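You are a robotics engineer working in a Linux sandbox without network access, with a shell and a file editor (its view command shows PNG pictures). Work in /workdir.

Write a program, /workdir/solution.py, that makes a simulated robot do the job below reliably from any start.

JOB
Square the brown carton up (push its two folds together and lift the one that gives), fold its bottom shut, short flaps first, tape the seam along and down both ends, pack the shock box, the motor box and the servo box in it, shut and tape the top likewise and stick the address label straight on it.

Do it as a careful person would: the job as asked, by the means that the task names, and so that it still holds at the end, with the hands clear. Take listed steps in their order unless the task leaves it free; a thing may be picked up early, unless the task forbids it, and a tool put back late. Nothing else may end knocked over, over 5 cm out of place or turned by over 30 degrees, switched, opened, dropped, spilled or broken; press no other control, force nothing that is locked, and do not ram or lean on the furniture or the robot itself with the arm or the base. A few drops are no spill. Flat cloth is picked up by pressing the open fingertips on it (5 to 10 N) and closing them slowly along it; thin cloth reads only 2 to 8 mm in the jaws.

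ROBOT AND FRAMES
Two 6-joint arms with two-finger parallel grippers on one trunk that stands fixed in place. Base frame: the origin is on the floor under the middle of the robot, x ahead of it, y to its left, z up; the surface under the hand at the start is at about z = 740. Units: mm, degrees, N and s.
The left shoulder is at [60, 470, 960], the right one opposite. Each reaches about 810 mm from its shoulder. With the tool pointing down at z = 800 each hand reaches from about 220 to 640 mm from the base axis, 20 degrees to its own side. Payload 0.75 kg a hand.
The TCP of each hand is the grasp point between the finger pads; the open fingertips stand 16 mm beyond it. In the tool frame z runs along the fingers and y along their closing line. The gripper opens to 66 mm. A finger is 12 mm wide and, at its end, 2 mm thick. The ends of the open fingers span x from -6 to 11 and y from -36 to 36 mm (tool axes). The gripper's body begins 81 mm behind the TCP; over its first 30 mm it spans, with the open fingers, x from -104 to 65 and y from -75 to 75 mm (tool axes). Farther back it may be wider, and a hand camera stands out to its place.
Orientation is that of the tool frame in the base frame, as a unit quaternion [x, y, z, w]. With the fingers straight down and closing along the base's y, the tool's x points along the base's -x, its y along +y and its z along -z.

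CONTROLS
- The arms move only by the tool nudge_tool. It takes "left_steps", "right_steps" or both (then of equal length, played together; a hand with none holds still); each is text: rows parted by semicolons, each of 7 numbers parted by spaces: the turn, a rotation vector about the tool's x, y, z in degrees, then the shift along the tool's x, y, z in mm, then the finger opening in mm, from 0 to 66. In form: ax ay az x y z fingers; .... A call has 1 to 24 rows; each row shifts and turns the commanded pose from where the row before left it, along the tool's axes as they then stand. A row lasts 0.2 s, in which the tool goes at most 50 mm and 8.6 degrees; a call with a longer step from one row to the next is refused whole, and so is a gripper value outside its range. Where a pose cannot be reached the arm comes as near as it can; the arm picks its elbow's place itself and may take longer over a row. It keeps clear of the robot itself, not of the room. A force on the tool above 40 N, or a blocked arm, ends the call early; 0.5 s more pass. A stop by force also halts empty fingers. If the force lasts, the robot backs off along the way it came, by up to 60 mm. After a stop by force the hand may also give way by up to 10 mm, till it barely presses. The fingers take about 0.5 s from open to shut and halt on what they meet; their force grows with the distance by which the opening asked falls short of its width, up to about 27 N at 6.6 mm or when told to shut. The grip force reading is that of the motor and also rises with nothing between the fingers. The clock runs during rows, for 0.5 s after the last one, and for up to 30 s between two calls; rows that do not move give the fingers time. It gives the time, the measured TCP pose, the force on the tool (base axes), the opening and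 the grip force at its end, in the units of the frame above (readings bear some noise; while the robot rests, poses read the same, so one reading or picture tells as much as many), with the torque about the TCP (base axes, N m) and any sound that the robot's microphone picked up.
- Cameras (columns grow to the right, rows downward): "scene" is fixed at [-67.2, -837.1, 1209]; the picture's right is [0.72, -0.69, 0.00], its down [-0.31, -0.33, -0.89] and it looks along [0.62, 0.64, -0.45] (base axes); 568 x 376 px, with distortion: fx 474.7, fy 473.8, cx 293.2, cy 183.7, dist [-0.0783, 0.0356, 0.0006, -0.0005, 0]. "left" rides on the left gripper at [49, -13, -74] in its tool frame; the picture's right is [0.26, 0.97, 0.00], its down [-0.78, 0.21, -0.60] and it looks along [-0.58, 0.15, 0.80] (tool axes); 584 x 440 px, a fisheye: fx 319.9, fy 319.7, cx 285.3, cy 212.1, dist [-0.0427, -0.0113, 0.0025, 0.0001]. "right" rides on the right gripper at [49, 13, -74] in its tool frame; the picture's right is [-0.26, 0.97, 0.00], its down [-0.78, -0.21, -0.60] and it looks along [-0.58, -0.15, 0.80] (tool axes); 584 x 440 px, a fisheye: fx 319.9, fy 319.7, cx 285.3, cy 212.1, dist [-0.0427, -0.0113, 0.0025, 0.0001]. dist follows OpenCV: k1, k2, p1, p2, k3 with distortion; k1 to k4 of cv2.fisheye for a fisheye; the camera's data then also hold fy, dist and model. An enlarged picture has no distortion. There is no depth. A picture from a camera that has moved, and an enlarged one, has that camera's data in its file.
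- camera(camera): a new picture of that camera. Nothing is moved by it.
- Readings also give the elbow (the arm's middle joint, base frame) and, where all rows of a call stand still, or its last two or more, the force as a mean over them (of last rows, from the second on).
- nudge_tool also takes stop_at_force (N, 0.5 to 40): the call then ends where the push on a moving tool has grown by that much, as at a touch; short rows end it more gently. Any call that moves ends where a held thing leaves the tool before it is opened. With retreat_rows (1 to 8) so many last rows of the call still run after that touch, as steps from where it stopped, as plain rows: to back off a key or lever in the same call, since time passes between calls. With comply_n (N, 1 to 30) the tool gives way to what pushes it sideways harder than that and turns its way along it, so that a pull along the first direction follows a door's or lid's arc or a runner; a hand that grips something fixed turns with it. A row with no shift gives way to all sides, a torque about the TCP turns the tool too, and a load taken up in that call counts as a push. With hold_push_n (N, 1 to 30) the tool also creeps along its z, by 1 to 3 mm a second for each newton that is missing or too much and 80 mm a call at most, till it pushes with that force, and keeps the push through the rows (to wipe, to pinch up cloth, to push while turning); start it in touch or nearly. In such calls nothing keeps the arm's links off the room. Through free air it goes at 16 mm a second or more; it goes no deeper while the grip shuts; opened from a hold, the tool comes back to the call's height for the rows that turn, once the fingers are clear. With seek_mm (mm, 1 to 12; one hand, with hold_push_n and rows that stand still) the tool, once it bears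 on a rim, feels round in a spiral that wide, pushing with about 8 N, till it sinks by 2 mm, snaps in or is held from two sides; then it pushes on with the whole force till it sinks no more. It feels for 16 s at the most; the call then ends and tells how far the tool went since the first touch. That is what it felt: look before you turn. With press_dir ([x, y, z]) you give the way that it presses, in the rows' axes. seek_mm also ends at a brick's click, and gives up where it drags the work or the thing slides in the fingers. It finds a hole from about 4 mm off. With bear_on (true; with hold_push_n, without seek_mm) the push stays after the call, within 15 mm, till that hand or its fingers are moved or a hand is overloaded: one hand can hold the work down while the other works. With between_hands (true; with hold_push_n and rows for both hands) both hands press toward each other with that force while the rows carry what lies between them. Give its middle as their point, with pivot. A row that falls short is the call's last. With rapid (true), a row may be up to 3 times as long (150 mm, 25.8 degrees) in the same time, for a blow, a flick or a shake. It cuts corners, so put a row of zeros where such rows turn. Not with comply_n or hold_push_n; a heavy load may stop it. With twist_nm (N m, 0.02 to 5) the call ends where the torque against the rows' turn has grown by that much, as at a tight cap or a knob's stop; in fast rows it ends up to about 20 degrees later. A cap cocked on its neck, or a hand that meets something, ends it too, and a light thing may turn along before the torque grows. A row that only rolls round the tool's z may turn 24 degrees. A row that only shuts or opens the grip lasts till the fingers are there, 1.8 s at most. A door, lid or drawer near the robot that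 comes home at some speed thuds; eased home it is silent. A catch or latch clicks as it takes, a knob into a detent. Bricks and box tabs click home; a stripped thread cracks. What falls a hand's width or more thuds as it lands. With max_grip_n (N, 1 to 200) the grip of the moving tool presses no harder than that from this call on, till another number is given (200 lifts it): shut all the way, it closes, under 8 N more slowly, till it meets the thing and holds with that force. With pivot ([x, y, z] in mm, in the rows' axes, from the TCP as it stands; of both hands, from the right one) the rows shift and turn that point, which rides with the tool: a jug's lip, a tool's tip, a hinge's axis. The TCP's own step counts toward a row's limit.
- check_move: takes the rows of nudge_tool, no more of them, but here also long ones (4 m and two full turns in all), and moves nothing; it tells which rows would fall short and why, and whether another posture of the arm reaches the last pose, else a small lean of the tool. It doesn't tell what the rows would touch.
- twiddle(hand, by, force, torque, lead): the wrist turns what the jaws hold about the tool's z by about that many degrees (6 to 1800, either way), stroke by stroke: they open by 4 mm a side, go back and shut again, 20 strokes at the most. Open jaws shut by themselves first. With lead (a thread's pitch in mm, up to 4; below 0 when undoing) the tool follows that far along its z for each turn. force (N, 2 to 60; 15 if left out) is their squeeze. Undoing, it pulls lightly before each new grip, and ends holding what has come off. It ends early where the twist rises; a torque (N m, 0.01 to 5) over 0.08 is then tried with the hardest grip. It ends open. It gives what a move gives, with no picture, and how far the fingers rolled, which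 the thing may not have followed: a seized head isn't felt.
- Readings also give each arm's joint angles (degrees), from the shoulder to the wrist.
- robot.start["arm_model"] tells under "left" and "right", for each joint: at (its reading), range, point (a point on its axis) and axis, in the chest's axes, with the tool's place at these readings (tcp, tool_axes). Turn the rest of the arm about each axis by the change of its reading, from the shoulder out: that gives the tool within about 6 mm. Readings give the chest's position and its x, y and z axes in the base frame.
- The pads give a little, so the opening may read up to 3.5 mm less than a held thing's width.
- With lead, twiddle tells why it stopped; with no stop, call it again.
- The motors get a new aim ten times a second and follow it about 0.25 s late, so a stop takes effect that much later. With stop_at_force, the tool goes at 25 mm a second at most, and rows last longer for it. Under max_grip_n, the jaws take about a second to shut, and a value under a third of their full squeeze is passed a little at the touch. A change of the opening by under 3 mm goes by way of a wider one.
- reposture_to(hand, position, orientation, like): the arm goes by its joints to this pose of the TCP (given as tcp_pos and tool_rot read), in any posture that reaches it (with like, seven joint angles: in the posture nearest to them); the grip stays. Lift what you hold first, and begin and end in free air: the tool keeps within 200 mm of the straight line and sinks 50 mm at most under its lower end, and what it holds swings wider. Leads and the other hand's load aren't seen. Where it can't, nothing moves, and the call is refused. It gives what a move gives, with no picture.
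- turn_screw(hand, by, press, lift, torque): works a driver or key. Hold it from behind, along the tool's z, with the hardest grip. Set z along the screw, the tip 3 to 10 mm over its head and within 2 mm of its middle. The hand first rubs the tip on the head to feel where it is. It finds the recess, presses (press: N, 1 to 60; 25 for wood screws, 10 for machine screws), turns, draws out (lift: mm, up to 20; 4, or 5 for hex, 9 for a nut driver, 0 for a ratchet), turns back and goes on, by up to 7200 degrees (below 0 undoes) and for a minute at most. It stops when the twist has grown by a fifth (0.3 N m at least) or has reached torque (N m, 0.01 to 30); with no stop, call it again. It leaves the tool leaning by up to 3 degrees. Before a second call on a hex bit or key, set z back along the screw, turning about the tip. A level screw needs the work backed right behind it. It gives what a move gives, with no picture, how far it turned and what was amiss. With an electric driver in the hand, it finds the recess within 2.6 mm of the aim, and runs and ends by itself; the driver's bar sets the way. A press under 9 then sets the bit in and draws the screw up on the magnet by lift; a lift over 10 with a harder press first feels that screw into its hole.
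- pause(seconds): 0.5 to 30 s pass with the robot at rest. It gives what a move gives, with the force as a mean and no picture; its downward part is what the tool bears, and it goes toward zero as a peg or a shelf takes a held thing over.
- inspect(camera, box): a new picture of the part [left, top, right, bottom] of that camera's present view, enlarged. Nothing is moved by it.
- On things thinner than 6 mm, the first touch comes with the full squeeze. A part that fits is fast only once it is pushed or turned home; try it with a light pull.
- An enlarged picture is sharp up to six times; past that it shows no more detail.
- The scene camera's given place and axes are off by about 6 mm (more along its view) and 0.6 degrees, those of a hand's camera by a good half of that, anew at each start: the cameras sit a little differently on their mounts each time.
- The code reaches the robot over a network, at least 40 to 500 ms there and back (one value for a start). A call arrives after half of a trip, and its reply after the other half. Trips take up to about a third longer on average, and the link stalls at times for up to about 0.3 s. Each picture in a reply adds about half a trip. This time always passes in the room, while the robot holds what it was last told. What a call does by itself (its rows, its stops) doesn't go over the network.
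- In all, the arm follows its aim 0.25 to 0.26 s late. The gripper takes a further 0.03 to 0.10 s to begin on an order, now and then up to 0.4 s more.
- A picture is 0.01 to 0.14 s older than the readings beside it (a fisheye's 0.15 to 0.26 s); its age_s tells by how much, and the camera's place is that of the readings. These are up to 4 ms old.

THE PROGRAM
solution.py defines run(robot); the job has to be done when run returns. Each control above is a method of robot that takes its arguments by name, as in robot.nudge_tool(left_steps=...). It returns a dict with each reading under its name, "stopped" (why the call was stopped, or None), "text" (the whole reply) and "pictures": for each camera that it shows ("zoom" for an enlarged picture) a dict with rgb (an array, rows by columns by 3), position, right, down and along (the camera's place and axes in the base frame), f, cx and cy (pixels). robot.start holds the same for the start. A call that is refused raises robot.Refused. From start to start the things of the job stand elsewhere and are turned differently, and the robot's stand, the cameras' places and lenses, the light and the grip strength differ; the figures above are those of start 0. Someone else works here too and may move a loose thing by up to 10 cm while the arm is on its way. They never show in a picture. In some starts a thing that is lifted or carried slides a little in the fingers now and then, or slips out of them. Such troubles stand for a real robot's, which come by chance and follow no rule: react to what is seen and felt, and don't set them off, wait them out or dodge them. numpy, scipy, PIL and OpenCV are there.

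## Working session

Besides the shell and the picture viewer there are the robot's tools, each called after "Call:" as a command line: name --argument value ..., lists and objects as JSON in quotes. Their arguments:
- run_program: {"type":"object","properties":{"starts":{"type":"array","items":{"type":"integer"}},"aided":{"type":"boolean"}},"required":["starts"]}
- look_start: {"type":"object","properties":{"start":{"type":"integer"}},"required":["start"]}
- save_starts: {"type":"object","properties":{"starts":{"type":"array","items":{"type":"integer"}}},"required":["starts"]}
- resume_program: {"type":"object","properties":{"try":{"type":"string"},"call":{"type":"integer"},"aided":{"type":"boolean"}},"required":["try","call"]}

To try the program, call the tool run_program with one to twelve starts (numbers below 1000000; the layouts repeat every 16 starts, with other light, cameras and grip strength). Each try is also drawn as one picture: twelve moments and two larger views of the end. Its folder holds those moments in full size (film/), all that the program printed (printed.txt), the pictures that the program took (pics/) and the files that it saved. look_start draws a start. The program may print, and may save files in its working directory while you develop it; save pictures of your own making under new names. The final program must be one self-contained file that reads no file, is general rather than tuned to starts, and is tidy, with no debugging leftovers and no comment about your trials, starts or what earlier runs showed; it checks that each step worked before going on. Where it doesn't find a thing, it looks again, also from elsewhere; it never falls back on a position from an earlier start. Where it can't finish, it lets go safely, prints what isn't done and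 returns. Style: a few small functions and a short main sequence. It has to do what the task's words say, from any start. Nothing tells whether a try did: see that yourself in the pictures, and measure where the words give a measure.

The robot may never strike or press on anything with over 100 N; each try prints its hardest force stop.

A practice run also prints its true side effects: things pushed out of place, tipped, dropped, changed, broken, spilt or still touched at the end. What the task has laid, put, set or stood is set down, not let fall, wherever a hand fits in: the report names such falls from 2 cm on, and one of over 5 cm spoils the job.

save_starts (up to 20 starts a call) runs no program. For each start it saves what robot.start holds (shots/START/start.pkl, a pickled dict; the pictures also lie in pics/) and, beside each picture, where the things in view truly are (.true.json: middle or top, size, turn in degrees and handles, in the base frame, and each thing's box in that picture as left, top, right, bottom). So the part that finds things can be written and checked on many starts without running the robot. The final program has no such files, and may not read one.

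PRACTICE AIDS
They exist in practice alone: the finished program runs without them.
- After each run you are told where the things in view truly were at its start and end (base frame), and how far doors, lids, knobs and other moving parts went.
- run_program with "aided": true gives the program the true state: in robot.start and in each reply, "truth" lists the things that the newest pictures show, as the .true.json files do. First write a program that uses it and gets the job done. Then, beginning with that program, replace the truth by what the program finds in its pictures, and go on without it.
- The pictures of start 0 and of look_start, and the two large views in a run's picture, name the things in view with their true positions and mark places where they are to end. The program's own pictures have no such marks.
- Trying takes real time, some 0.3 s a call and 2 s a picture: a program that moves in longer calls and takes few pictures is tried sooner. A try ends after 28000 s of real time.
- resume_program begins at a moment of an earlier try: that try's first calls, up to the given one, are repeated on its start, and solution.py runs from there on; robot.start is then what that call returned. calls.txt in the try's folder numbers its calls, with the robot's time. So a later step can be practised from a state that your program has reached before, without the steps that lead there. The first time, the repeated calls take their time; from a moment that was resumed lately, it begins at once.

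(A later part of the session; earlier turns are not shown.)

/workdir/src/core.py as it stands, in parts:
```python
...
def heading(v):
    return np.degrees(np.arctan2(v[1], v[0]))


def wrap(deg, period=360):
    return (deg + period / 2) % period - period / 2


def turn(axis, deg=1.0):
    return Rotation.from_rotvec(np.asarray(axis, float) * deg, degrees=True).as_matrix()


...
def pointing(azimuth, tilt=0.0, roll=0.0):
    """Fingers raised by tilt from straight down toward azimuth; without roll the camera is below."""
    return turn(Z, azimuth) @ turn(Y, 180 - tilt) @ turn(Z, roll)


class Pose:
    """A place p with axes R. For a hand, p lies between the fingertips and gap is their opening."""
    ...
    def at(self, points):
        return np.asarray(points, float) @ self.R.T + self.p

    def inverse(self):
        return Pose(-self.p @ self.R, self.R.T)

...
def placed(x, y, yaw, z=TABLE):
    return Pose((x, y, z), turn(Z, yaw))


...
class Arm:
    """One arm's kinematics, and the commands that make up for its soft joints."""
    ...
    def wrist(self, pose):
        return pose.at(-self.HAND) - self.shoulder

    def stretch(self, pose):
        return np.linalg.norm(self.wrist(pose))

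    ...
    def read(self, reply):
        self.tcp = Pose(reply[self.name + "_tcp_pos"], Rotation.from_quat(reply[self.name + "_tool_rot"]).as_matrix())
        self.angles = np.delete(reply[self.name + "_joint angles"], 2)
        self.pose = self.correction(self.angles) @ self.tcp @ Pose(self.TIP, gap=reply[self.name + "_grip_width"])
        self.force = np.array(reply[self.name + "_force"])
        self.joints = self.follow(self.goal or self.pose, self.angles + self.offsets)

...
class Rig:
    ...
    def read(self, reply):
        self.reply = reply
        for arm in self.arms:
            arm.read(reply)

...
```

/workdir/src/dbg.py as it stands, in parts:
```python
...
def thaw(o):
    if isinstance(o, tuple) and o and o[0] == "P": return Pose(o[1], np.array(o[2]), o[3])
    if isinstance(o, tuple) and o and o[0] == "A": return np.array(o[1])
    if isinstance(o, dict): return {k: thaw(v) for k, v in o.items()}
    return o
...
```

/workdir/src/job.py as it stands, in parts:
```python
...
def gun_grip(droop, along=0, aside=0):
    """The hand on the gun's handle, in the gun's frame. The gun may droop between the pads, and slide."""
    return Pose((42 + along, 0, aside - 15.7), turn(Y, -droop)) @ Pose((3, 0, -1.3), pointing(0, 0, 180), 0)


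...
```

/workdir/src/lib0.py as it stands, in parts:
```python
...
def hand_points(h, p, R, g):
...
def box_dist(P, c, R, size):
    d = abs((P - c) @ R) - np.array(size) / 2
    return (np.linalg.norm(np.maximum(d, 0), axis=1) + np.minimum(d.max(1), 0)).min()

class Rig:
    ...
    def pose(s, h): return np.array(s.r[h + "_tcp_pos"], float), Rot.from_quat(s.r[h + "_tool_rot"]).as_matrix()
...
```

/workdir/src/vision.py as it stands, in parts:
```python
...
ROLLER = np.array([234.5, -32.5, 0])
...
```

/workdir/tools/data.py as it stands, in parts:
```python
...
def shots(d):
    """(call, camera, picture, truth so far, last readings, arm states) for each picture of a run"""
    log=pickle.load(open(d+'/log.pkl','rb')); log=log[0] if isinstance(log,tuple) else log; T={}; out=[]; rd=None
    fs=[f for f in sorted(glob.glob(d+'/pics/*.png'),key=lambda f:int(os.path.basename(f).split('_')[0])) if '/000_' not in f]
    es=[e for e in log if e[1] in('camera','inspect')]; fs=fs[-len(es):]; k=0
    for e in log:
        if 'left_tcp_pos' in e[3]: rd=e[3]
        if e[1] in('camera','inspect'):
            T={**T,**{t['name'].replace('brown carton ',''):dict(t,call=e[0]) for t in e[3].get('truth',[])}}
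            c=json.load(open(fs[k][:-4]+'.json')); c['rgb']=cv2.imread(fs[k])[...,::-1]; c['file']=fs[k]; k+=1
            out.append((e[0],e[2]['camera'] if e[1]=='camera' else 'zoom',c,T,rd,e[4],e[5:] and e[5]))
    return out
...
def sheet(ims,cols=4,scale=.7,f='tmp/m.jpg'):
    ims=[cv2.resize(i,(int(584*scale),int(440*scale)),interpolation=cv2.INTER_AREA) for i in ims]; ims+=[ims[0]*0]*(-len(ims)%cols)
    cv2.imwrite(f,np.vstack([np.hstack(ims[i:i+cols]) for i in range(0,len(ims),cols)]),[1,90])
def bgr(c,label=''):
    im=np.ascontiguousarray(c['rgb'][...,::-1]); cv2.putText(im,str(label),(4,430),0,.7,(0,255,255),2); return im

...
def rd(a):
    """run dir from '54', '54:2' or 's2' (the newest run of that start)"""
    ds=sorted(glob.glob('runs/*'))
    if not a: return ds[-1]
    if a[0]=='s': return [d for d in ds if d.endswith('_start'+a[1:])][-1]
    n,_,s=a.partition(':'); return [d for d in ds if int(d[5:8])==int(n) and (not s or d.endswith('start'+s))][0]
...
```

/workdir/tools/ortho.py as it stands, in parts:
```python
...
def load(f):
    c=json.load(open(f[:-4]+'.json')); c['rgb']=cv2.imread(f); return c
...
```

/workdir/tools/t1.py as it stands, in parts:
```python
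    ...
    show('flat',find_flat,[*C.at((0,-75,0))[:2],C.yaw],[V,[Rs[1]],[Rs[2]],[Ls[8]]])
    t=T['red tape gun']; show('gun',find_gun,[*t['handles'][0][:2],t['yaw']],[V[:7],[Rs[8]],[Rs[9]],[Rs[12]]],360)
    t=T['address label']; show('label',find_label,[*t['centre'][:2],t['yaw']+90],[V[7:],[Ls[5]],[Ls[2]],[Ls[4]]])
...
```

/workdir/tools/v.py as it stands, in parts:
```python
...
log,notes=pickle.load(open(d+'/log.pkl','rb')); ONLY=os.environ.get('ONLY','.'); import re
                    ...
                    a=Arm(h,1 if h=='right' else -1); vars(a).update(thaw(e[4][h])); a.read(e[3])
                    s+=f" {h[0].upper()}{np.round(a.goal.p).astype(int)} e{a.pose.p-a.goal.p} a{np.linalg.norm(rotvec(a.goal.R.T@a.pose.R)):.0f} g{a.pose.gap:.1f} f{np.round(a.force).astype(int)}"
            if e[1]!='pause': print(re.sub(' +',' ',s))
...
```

View /workdir/tmp/m.jpg

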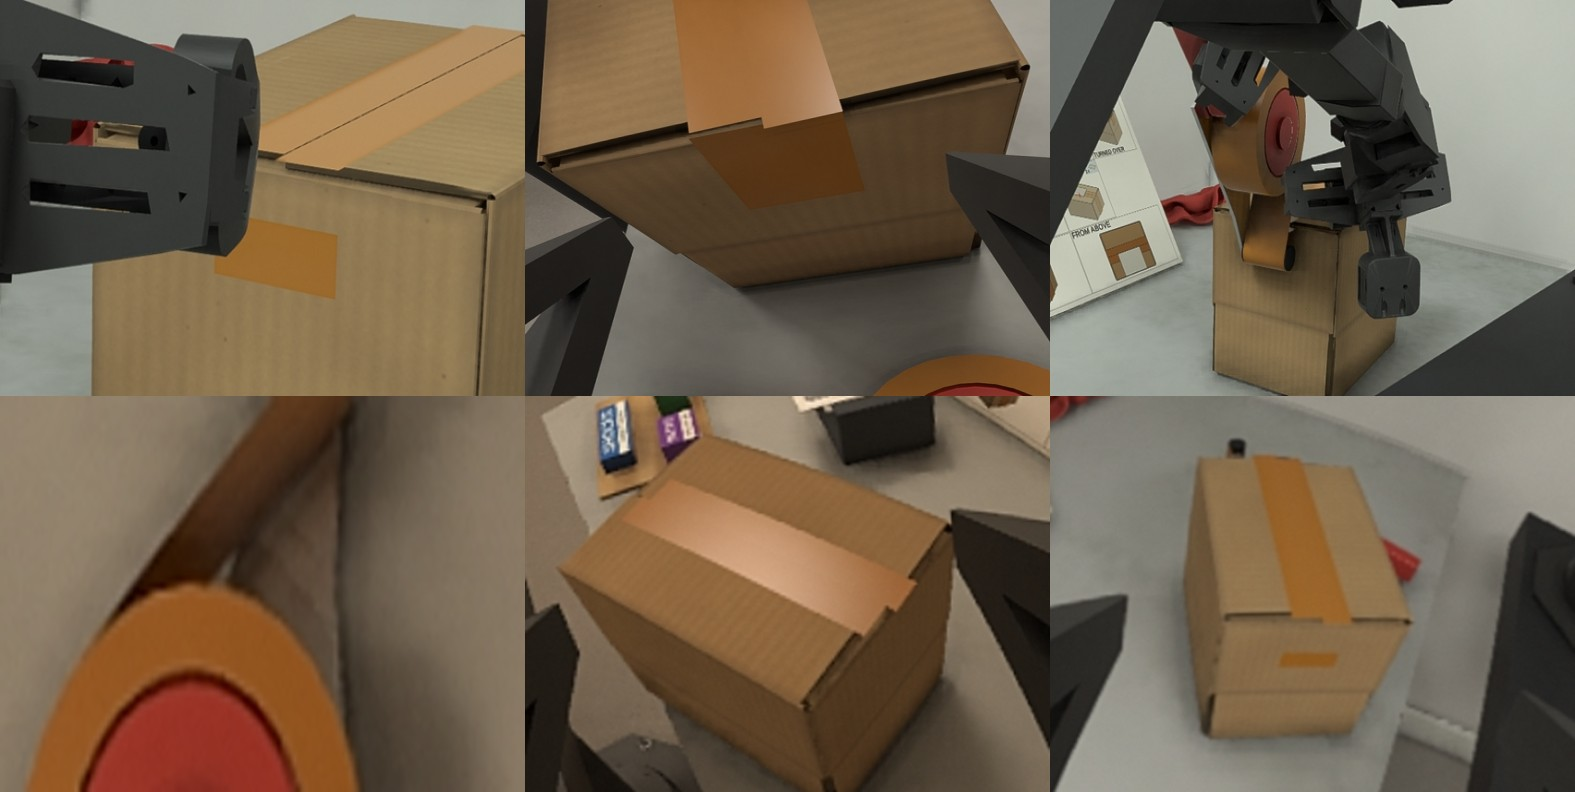

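```bash
cd /workdir && cat > tools/gun.py <<'E'
"""gun.py run [lo hi]: the gun's true pose in the carton's true frame, and in the hand"""
import sys; sys.path.insert(0,'tools')
from data import *
d=rd(sys.argv[1]); lo,hi=map(int,sys.argv[2:4]) if len(sys.argv)>3 else (0,9999); log=pickle.load(open(d+'/log.pkl','rb'))[0]
def truegun(t,R0):
    h,c=np.array(t['handles'][0]),np.array(t['centre']); tilt=t.get('tilt',0)
    def f(r):
        R=R0@turn(r); return np.r_[R@(93.5,17.6,0)-(c-h),2*(np.degrees(np.arccos(R[2,2]))-tilt),2*wrap(heading(R[:,0])-t['yaw'])*np.hypot(*R[:2,0]),r*.02]
    return Pose(h,R0@turn(least_squares(f,np.zeros(3)).x))
prev=0
for s in shots(d):
    t=s[3].get('red tape gun')
    if not(lo<=s[0]<=hi) or not t or t['call']!=s[0] or t['centre'][2]<790: continue
    g=thaw(s[5]['g']); a=Arm('right',1); vars(a).update(thaw(s[5]['right'])); i=s[3].get('inside')
    C=placed(*i['top'][:2],i['yaw']%180,g['carton'].p[2]+8) if i else g['carton']+8*Z
    G=truegun(t,(a.pose@gun_grip(45).inverse()).R); B=C.inverse()@G; H=G.inverse()@a.pose
    e=Rotation.from_matrix(H.R@pointing(0,0,180).T).as_euler('ZXY',degrees=True); want=g['carton'].inverse().at(a.goal.at(a.point))-8*Z
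    snd=' '.join(x.replace('heard: ','') for l in log if prev<l[0]<=s[0] for x in l[3]['extra'])[:40]; prev=s[0]
    print(s[0],'want',np.round(want).astype(int),'roller',np.round(B.at(ROLLER)).astype(int),f"lean {heading((-B.R[2,0],-B.R[0,0])):.0f} steer {np.degrees(-B.R[0,2]):.0f} camber {np.degrees(B.R[2,2]):.0f} hand y {C.inverse().at(a.pose.p)[1]:.0f} | droop {-e[2]:.0f} twist {e[0]:.0f} roll {e[1]:.0f} tip",np.round(H.p).astype(int),'push',np.round(a.push@g['carton'].R,1)[::2],f'g{a.pose.gap:.1f}',snd)
E
python3 tools/gun.py 56:2 | tr -s ' ' | awk 'NR<4||NR>6' | head -30; python3 tools/gun.py 56:6 | tr -s ' ' | awk 'NR<3||NR>8'| head -34
```

```text
171 want [-226 -15 225] roller [-157 -33 58] lean -12 steer -3 camber -10 hand y -28 | droop 51 twist -0 roll -2 tip [ 61 -6 -28] push [0. 4.] g21.9 
174 want [-224 -17 215] roller [-154 5 50] lean -12 steer -1 camber 3 hand y -30 | droop 51 twist 0 roll -3 tip [ 58 -6 -29] push [0. 4.] g21.9 
176 want [-145 0 -63] roller [-142 -2 -65] lean -12 steer -1 camber -1 hand y -30 | droop 55 twist 1 roll -1 tip [-55 -19 -34] push [0. 4.] g21.9 
184 want [-120 0 -63] roller [-124 -1 -66] lean -11 steer 0 camber -1 hand y -26 | droop 51 twist -0 roll -0 tip [ 58 -3 -29] push [0. 4.] g21.9 
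186 want [-116 0 -63] roller [-125 0 -67] lean -11 steer 0 camber -1 hand y -26 | droop 51 twist -1 roll -0 tip [ 58 -3 -29] push [0. 4.] g21.9 
188 want [-112 0 -63] roller [-125 -2 -68] lean -10 steer -2 camber -1 hand y -25 | droop 51 twist -2 roll -2 tip [ 58 -3 -27] push [0. 4.] g21.9 
190 want [-108 0 -63] roller [-124 -2 -69] lean -9 steer -1 camber -1 hand y -25 | droop 51 twist -2 roll -2 tip [ 58 -3 -28] push [0. 4.] g21.9 
192 want [-104 0 -63] roller [-125 -1 -70] lean -7 steer -1 camber -1 hand y -25 | droop 51 twist -3 roll -1 tip [ 57 -2 -27] push [0. 4.] g21.8 
194 want [-101 0 17] roller [-116 -4 10] lean -8 steer -3 camber -1 hand y -25 | droop 51 twist -2 roll -3 tip [135 12 -25] push [1. 6.] g22.1 rip
196 want [-87 0 17] roller [-81 -3 16] lean -17 steer -1 camber -1 hand y -25 | droop 51 twist 3 roll -0 tip [ 51 3 -26] push [0. 5.] g23.0 
198 want [-75 0 9] roller [-63 -2 12] lean -19 steer -3 camber 0 hand y -26 | droop 51 twist 3 roll -3 tip [ 47 1 -29] push [ 0. -2.] g21.7 rip
200 want [5 0 9] roller [22 -1 12] lean -19 steer -2 camber 0 hand y -25 | droop 50 twist 2 roll -2 tip [ 30 77 -29] push [ 1. -2.] g21.7 rip, rip, rip
204 want [68 0 7] roller [70 -2 11] lean 8 steer -2 camber 0 hand y -23 | droop 51 twist -24 roll -2 tip [ 95 120 -26] push [ 0. -2.] g22.1 rip, rip, rip
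206 want [95 0 9] roller [76 0 12] lean 29 steer 0 camber 1 hand y -24 | droop 47 twist -20 roll 0 tip [ 79 63 -21] push [ 0. -2.] g21.8 
208 want [128 0 9] roller [125 3 5] lean 46 steer -0 camber 1 hand y -23 | droop 48 twist -19 roll -2 tip [ 98 84 -23] push [0. 4.] g22.1 
210 want [136 0 -31] roller [132 2 -35] lean 55 steer -0 camber 1 hand y -18 | droop 49 twist -9 roll -0 tip [ 41 62 -16] push [0. 4.] g21.6 
212 want [132 0 -31] roller [129 3 -37] lean 55 steer -0 camber 1 hand y -19 | droop 49 twist 0 roll -1 tip [ 46 -4 -18] push [0. 4.] g21.6 
214 want [128 0 -31] roller [124 2 -36] lean 55 steer -0 camber 1 hand y -18 | droop 49 twist 1 roll -1 tip [ 46 -7 -16] push [0. 4.] g21.6 
216 want [124 0 -31] roller [119 2 -34] lean 56 steer -0 camber 1 hand y -19 | droop 49 twist 0 roll -1 tip [ 47 -6 -18] push [0. 4.] g21.6 
218 want [120 0 -31] roller [119 1 -37] lean 54 steer -1 camber 0 hand y -19 | droop 49 twist 1 roll -2 tip [ 48 -6 -18] push [0. 4.] g21.6 
220 want [116 0 -31] roller [116 0 -37] lean 54 steer -0 camber -0 hand y -19 | droop 49 twist 1 roll -1 tip [ 48 -5 -19] push [0. 4.] g21.6 
222 want [112 0 -31] roller [119 1 -40] lean 53 steer 0 camber 0 hand y -18 | droop 49 twist 3 roll -1 tip [ 49 -6 -19] push [0. 4.] g21.7 
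224 want [108 0 -31] roller [118 1 -43] lean 52 steer 0 camber 0 hand y -17 | droop 49 twist 3 roll -1 tip [ 47 -5 -19] push [0. 4.] g22.1 
226 want [104 0 -31] roller [119 1 -48] lean 50 steer 1 camber -0 hand y -16 | droop 49 twist 5 roll -0 tip [ 47 -5 -19] push [0. 4.] g22.1 
228 want [101 0 -75] roller [117 2 -92] lean 48 steer -0 camber -0 hand y -15 | droop 48 twist 7 roll -1 tip [ 17 22 -17] push [-1. 3.] g22.6 
230 want [101 0 -75] roller [131 10 -89] lean 38 steer -3 camber 0 hand y -17 | droop 47 twist 16 roll -2 tip [ 57 -28 -22] push [-1. 3.] g23.2 snap
232 want [141 0 -70] roller [155 -2 -83] lean 25 steer 1 camber -0 hand y -13 | droop 49 twist 19 roll -1 tip [ 64 -28 -12] push [0. 4.] g23.2 
234 want [-98 0 67] roller [-87 -2 63] lean -7 steer -0 camber -1 hand y -20 | droop 51 twist 38 roll -2 tip [ 241 -329 -18] push [0. 4.] g22.8 
236 want [-180 0 77] roller [-170 -1 72] lean -12 steer -2 camber -0 hand y -26 | droop 50 twist 6 roll -2 tip [ 79 -98 -24] push [0. 4.] g21.7 
171 want [-226 -15 225] roller [-153 -39 55] lean -12 steer -1 camber -10 hand y -25 | droop 50 twist 0 roll 1 tip [ 56 -2 -16] push [0. 4.] g21.9 
174 want [-224 -18 216] roller [-150 -2 47] lean -13 steer 3 camber 2 hand y -27 | droop 50 twist 1 roll 1 tip [ 56 -3 -15] push [0. 4.] g21.9 
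188 want [-112 0 -63] roller [-124 -12 -70] lean -10 steer -1 camber -0 hand y -25 | droop 50 twist -1 roll -2 tip [ 56 0 -15] push [0. 4.] g21.9 
190 want [-108 0 -63] roller [-125 -9 -71] lean -9 steer 3 camber -1 hand y -25 | droop 50 twist -1 roll 2 tip [ 55 0 -16] push [0. 4.] g21.9 
192 want [-104 0 -63] roller [-124 -9 -72] lean -8 steer 3 camber -1 hand y -25 | droop 50 twist -2 roll 2 tip [ 55 1 -16] push [0. 4.] g22.0 
194 want [-101 0 17] roller [-88 -13 16] lean -15 steer -1 camber -0 hand y -24 | droop 49 twist 6 roll -2 tip [129 33 -13] push [1. 6.] g22.0 rip, rip
196 want [-87 0 17] roller [-82 -14 12] lean -15 steer -1 camber 0 hand y -26 | droop 49 twist 1 roll -1 tip [ 45 8 -14] push [0. 5.] g22.5 
198 want [-75 0 9] roller [-65 -13 12] lean -18 steer -2 camber -0 hand y -27 | droop 50 twist 2 roll -2 tip [ 48 5 -18] push [ 0. -2.] g21.7 rip
200 want [5 0 9] roller [ 20 -12 11] lean -18 steer -2 camber 0 hand y -25 | droop 50 twist 1 roll -1 tip [ 29 79 -19] push [ 1. -2.] g21.8 rip, rip, rip
204 want [68 0 7] roller [ 68 -11 11] lean 9 steer -0 camber -0 hand y -22 | droop 49 twist -26 roll 0 tip [ 97 124 -12] push [ 0. -2.] g21.8 rip, rip
206 want [95 0 9] roller [83 -8 12] lean 28 steer 1 camber 1 hand y -25 | droop 47 twist -18 roll 1 tip [ 81 67 -13] push [ 0. -2.] g21.7 rip
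208 want [128 0 9] roller [129 -3 4] lean 46 steer -0 camber 1 hand y -23 | droop 48 twist -19 roll -1 tip [101 89 -17] push [0. 4.] g21.8 rip
210 want [136 0 -31] roller [135 -8 -40] lean 55 steer 2 camber 1 hand y -19 | droop 50 twist -9 roll 1 tip [ 41 65 -11] push [0. 4.] g21.7 
212 want [132 0 -31] roller [131 -7 -39] lean 56 steer 2 camber 1 hand y -20 | droop 50 twist -0 roll 1 tip [ 48 1 -14] push [0. 4.] g21.6 
214 want [128 0 -31] roller [127 -8 -42] lean 55 steer 2 camber 1 hand y -18 | droop 50 twist 1 roll 0 tip [ 47 -4 -12] push [0. 4.] g21.6 
216 want [124 0 -31] roller [122 -6 -40] lean 56 steer 1 camber 1 hand y -20 | droop 49 twist 1 roll 0 tip [ 47 -4 -14] push [0. 4.] g21.6 
218 want [120 0 -31] roller [120 -6 -41] lean 55 steer 1 camber 1 hand y -19 | droop 49 twist 1 roll 0 tip [ 48 -2 -13] push [0. 4.] g21.6 
220 want [116 0 -31] roller [118 -8 -42] lean 54 steer 1 camber -0 hand y -20 | droop 50 twist 2 roll -1 tip [ 50 -4 -14] push [0. 4.] g21.6 
222 want [112 0 -31] roller [118 -7 -43] lean 54 steer 1 camber -0 hand y -19 | droop 50 twist 2 roll -0 tip [ 50 -2 -14] push [0. 4.] g21.6 
224 want [108 0 -31] roller [118 -6 -45] lean 53 steer 1 camber 0 hand y -18 | droop 50 twist 2 roll 0 tip [ 50 -3 -14] push [0. 4.] g21.6 
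226 want [104 0 -31] roller [117 -7 -46] lean 52 steer 1 camber -1 hand y -16 | droop 50 twist 2 roll -1 tip [ 50 -3 -14] push [0. 4.] g22.0 snap, rip
228 want [101 0 -75] roller [120 -7 -92] lean 51 steer 1 camber -1 hand y -16 | droop 50 twist 4 roll -1 tip [ 22 30 -14] push [-1. 3.] g22.1 
230 want [101 0 -75] roller [127 -3 -90] lean 41 steer -2 camber -0 hand y -22 | droop 49 twist 13 roll 0 tip [ 52 -29 -15] push [-1. 3.] g22.1 
232 want [101 0 -75] roller [138 -3 -85] lean 34 steer -3 camber -0 hand y -23 | droop 49 twist 11 roll -1 tip [ 58 -20 -16] push [-1. 3.] g22.2 
234 want [101 0 -75] roller [145 -4 -81] lean 27 steer -3 camber -1 hand y -20 | droop 49 twist 10 roll -2 tip [ 57 -20 -14] push [-1. 3.] g22.2 
236 want [101 0 -75] roller [161 -8 -88] lean 22 steer -4 camber -0 hand y -16 | droop 47 twist 8 roll -2 tip [ 32 -44 -1] push [-1. 3.] g22.2 
238 want [101 0 -75] roller [176 -6 -85] lean 15 steer -2 camber 0 hand y -21 | droop 50 twist 10 roll 1 tip [ 52 -23 -14] push [-1. 3.] g22.1 
240 want [101 0 -75] roller [192 -5 -85] lean 8 steer -1 camber 0 hand y -21 | droop 50 twist 9 roll 2 tip [ 50 -24 -15] push [-1. 3.] g22.1 
242 want [141 0 -70] roller [231 -7 -81] lean 28 steer -3 camber -0 hand y -19 | droop 50 twist -17 roll 0 tip [ 94 90 -15] push [0. 4.] g21.6 snap
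244 want [-98 0 67] roller [-4 7 59] lean -8 steer -3 camber -0 hand y -23 | droop 50 twist 38 roll 0 tip [ 238 -327 -17] push [0. 4.] g21.6 
246 want [-180 0 77] roller [-86 12 69] lean -12 steer -4 camber 0 hand y -4 | droop 50 twist 6 roll -0 tip [ 77 -95 -14] push [0. 4.] g21.6 
```

```bash
cd /workdir && python3 tools/v.py 56:6 m 56 86 | cut -c1-120; python3 tools/v.py 56:2 m 250 268 | cut -c1-170; python3 - <<'E'
import sys; sys.path[:0]=['tools','src']
from data import *
import lib0
for r,c,h in (('56:2',267,'left'),('56:0',61,'right'),('56:15',57,'right'),('56:0',52,'left'),('56:15',50,'left')):
    e=[e for e in pickle.load(open(rd(r)+'/log.pkl','rb'))[0] if e[0]==c][0]; a=Arm(h,1 if h=='right' else -1); a.read(e[3])
    P=lib0.hand_points(h,a.tcp.p,a.tcp.R,a.pose.gap)
    print(r,a.angles,'wrist',a.wrist(a.pose)+a.shoulder,round(a.stretch(a.pose)),{k:round(lib0.box_dist(v,[-35,0,790],np.eye(3),[400,1300,90])) for k,v in P.items()}, 'off',thaw(e[4][h])['offsets'])
A=[s for s in shots(rd('56:6')) if s[1]=='zoom' and 66<s[0]<88]+[s for s in shots(rd('56:2')) if s[1]=='zoom' and 250<s[0]]
sheet([bgr(s[2],s[0]) for s in A][:15],5,.55)
E
```

```text
57 126s pinch_upper_:742 R[ 369 -241 809] e[-4.6 3.7 -1.7] a1 g2.4 f[-4 1 -3]
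60 132s pinch_upper_:745 R[ 369 -241 809] e[-3. 3.7 -0.7] a1 g25.1 f[-1 0 0]
62 136s pinch_upper_:746 R[ 389 -242 761] e[0.2 1.1 0.2] a0 g20.5 f[-2 -2 4]
64 138s pinch_upper_:747 R[ 389 -242 761] e[1.5 1.2 1.3] a0 g2.5 f[-3 -4 4]
66 142s pinch_upper_:749 L[359 93 949] e[-0.1 0.2 -1.4] a0 g66.0 f[ 3 -4 -1]
68 148s square_up:765 R[ 399 -60 1002] e[-1.1 -0.9 -3. ] a1 g2.6 f[-1 -6 1]
70 154s square_up:766 R[398 -91 868] e[-1.6 3.6 2.9] a1 g2.6 f[-1 3 3]
72 157s square_up:766 R[398 -94 827] e[ 1.6 7. 14.9] a2 g3.7 f[-1 -1 7]
75 168s square_up:768 R[ 397 -119 985] e[-0.5 0.6 -3.2] a1 g2.7 f[ 2 6 -4]
77 173s square_up:773 R[ 462 -181 970] e[ 2.3 -2.7 2.7] a1 g2.7 f[-6 -6 1]
79 176s square_up:774 R[ 462 -181 932] e[ 22.8 -15. 28.6] a5 g2.6 f[17 2 26]
81 178s square_up:776 R[ 462 -181 932] e[1.2 2. 4.6] a1 g33.5 f[0 1 1]
83 180s square_up:777 R[ 462 -181 1020] e[-0.2 0.3 -1.7] a0 g33.5 f[-9 -5 -3]
85 187s travel:287 locate:663 L[ 358 33 1066] e[-0.8 0.9 -3.6] a1 g66.0 f[ 0 -2 -3] R[ 460 -342 1084] e[ 1.1 -1.1 -1.5] 
86 191s travel:287 locate:663 L[ 362 19 1134] e[-0.8 0.8 -1.7] a0 g66.0 f[ 2 -2 -1] R[ 422 -432 1134] e[ 0.7 -0.6 -1.4] 
250 444s travel:287 quarter_turn:1019 L[ 331 -117 1003] e[-1.9 1.8 -3. ] a1 g20.5 f[-2 6 0] R[ 445 -381 942] e[-1.9 0.2 2. ] a0 g19.4 f[-3 0 1]
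251 446s travel:287 quarter_turn:1019 L[293 -97 942] e[-2. 1.3 -1.6] a0 g20.5 f[-1 7 1] R[ 445 -381 942] e[-1.4 0.1 2. ] a1 g19.4 f[-1 0 1]
252 448s quarter_turn:1020 L[ 308 -125 852] e[0.4 1.1 6.2] a0 g20.5 f[-1 2 2] R[ 430 -353 852] e[ 0.3 -0.8 3.3] a0 g19.4 f[ 2 -1 2]
254 450s quarter_turn:1021 L[ 317 -141 852] e[-2.2 1.3 -0.3] a1 g20.5 f[-1 9 1] R[ 421 -337 852] e[ 0.2 -0.8 1.4] a1 g19.4 f[ 4 -2 -3]
256 455s quarter_turn:1022 L[ 324 -129 869] e[0.8 0.3 3.7] a1 g20.5 f[-4 7 3] R[ 423 -328 869] e[-1.3 -1.7 1.6] a1 g19.4 f[ -2 -10 0]
258 458s quarter_turn:1022 L[ 326 -125 817] e[-0.6 2.3 0.8] a1 g20.4 f[-7 14 3] R[ 424 -325 817] e[-1.7 1.1 0.9] a0 g19.4 f[-2 -8 1]
260 459s quarter_turn:1023 L[ 326 -125 817] e[0.2 0.9 2.4] a0 g20.0 f[0 1 2] R[ 424 -325 817] e[-0.8 -0.4 -0.2] a1 g19.4 f[-6 0 2]
262 460s quarter_turn:1024 L[309 -89 827] e[-1.5 1.4 -1.2] a1 g20.0 f[ 3 -6 -4] R[ 441 -361 827] e[-1.9 -0.3 1.5] a0 g19.4 f[-7 1 1]
264 465s travel:287 quarter_turn:1025 L[303 -97 990] e[-3.1 2.7 -3.4] a1 g20.0 f[ 1 0 -3] R[ 441 -366 990] e[-1.3 0.3 1.8] a0 g19.4 f[ 7 -1 0]
265 471s travel:287 quarter_turn:1019 L[ 197 -146 933] e[-0.8 2.6 -2.8] a1 g20.0 f[ 0 0 -4] R[ 446 -370 907] e[-1.9 -0.9 1.8] a0 g19.4 f[ 4 -2 -3]
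266 474s travel:287 quarter_turn:1019 L[304 -80 907] e[-2.4 1.3 2. ] a1 g20.0 f[0 0 2] R[ 446 -370 907] e[-2.1 -0.9 1.8] a0 g19.4 f[ 5 -2 -2]
267 475s quarter_turn:1020 L[ 318 -109 817] e[-7.4 13.4 34.2] a1 g20.0 f[-1 5 2] R[ 432 -341 817] e[ 3.3 -8.5 28.5] a0 g19.4 f[ 1 -2 2]
56:2 [ 82.9  46.2  81.8 -89.   49.1  60.5] wrist [121.1 -20.5 939.7] 495 {'rail': 1, 'cam': 46, 'housing': 74, 'neck': 71, 'motor': 44, 'wrist': 49, 'finger': 47, 'forearm': 85} off [-1.  -0.2  0.6 -0.2  1.6 -4.3]
56:0 [  45.2   12.8  168.  -131.9   52.8   91.4] wrist [ 144.4 -384.4  939.8] 122 {'rail': 14, 'cam': 50, 'housing': 51, 'neck': 57, 'motor': 45, 'wrist': 52, 'finger': 42, 'forearm': 104} off [ 0.9  0.  -0.2 -1.2 -0.  -0.4]
56:15 [  46.5   10.1  166.8 -135.6   48.9   86.1] wrist [ 147.4 -377.9  945.5] 128 {'rail': 14, 'cam': 59, 'housing': 47, 'neck': 56, 'motor': 49, 'wrist': 57, 'finger': 43, 'forearm': 109} off [-1.7 -0.3  0.1  3.5  0.7  1.2]
56:0 [64.  69.8 38.1 -1.  29.   2.6] wrist [316.8 -58.4 915.3] 589 {'rail': 110, 'cam': 142, 'housing': 190, 'neck': 178, 'motor': 142, 'wrist': 132, 'finger': 128, 'forearm': 120} off [-0.7 -0.4  0.4  1.2  1.  -2.1]
56:15 [ 67.3  70.   34.1 -24.6  41.7  41.7] wrist [288.7 -77.1 933.7] 594 {'rail': 114, 'cam': 122, 'housing': 200, 'neck': 178, 'motor': 130, 'wrist': 119, 'finger': 128, 'forearm': 116} off [ 0.7 -0.2  0.  -0.5 -1.7 -3.5]
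```

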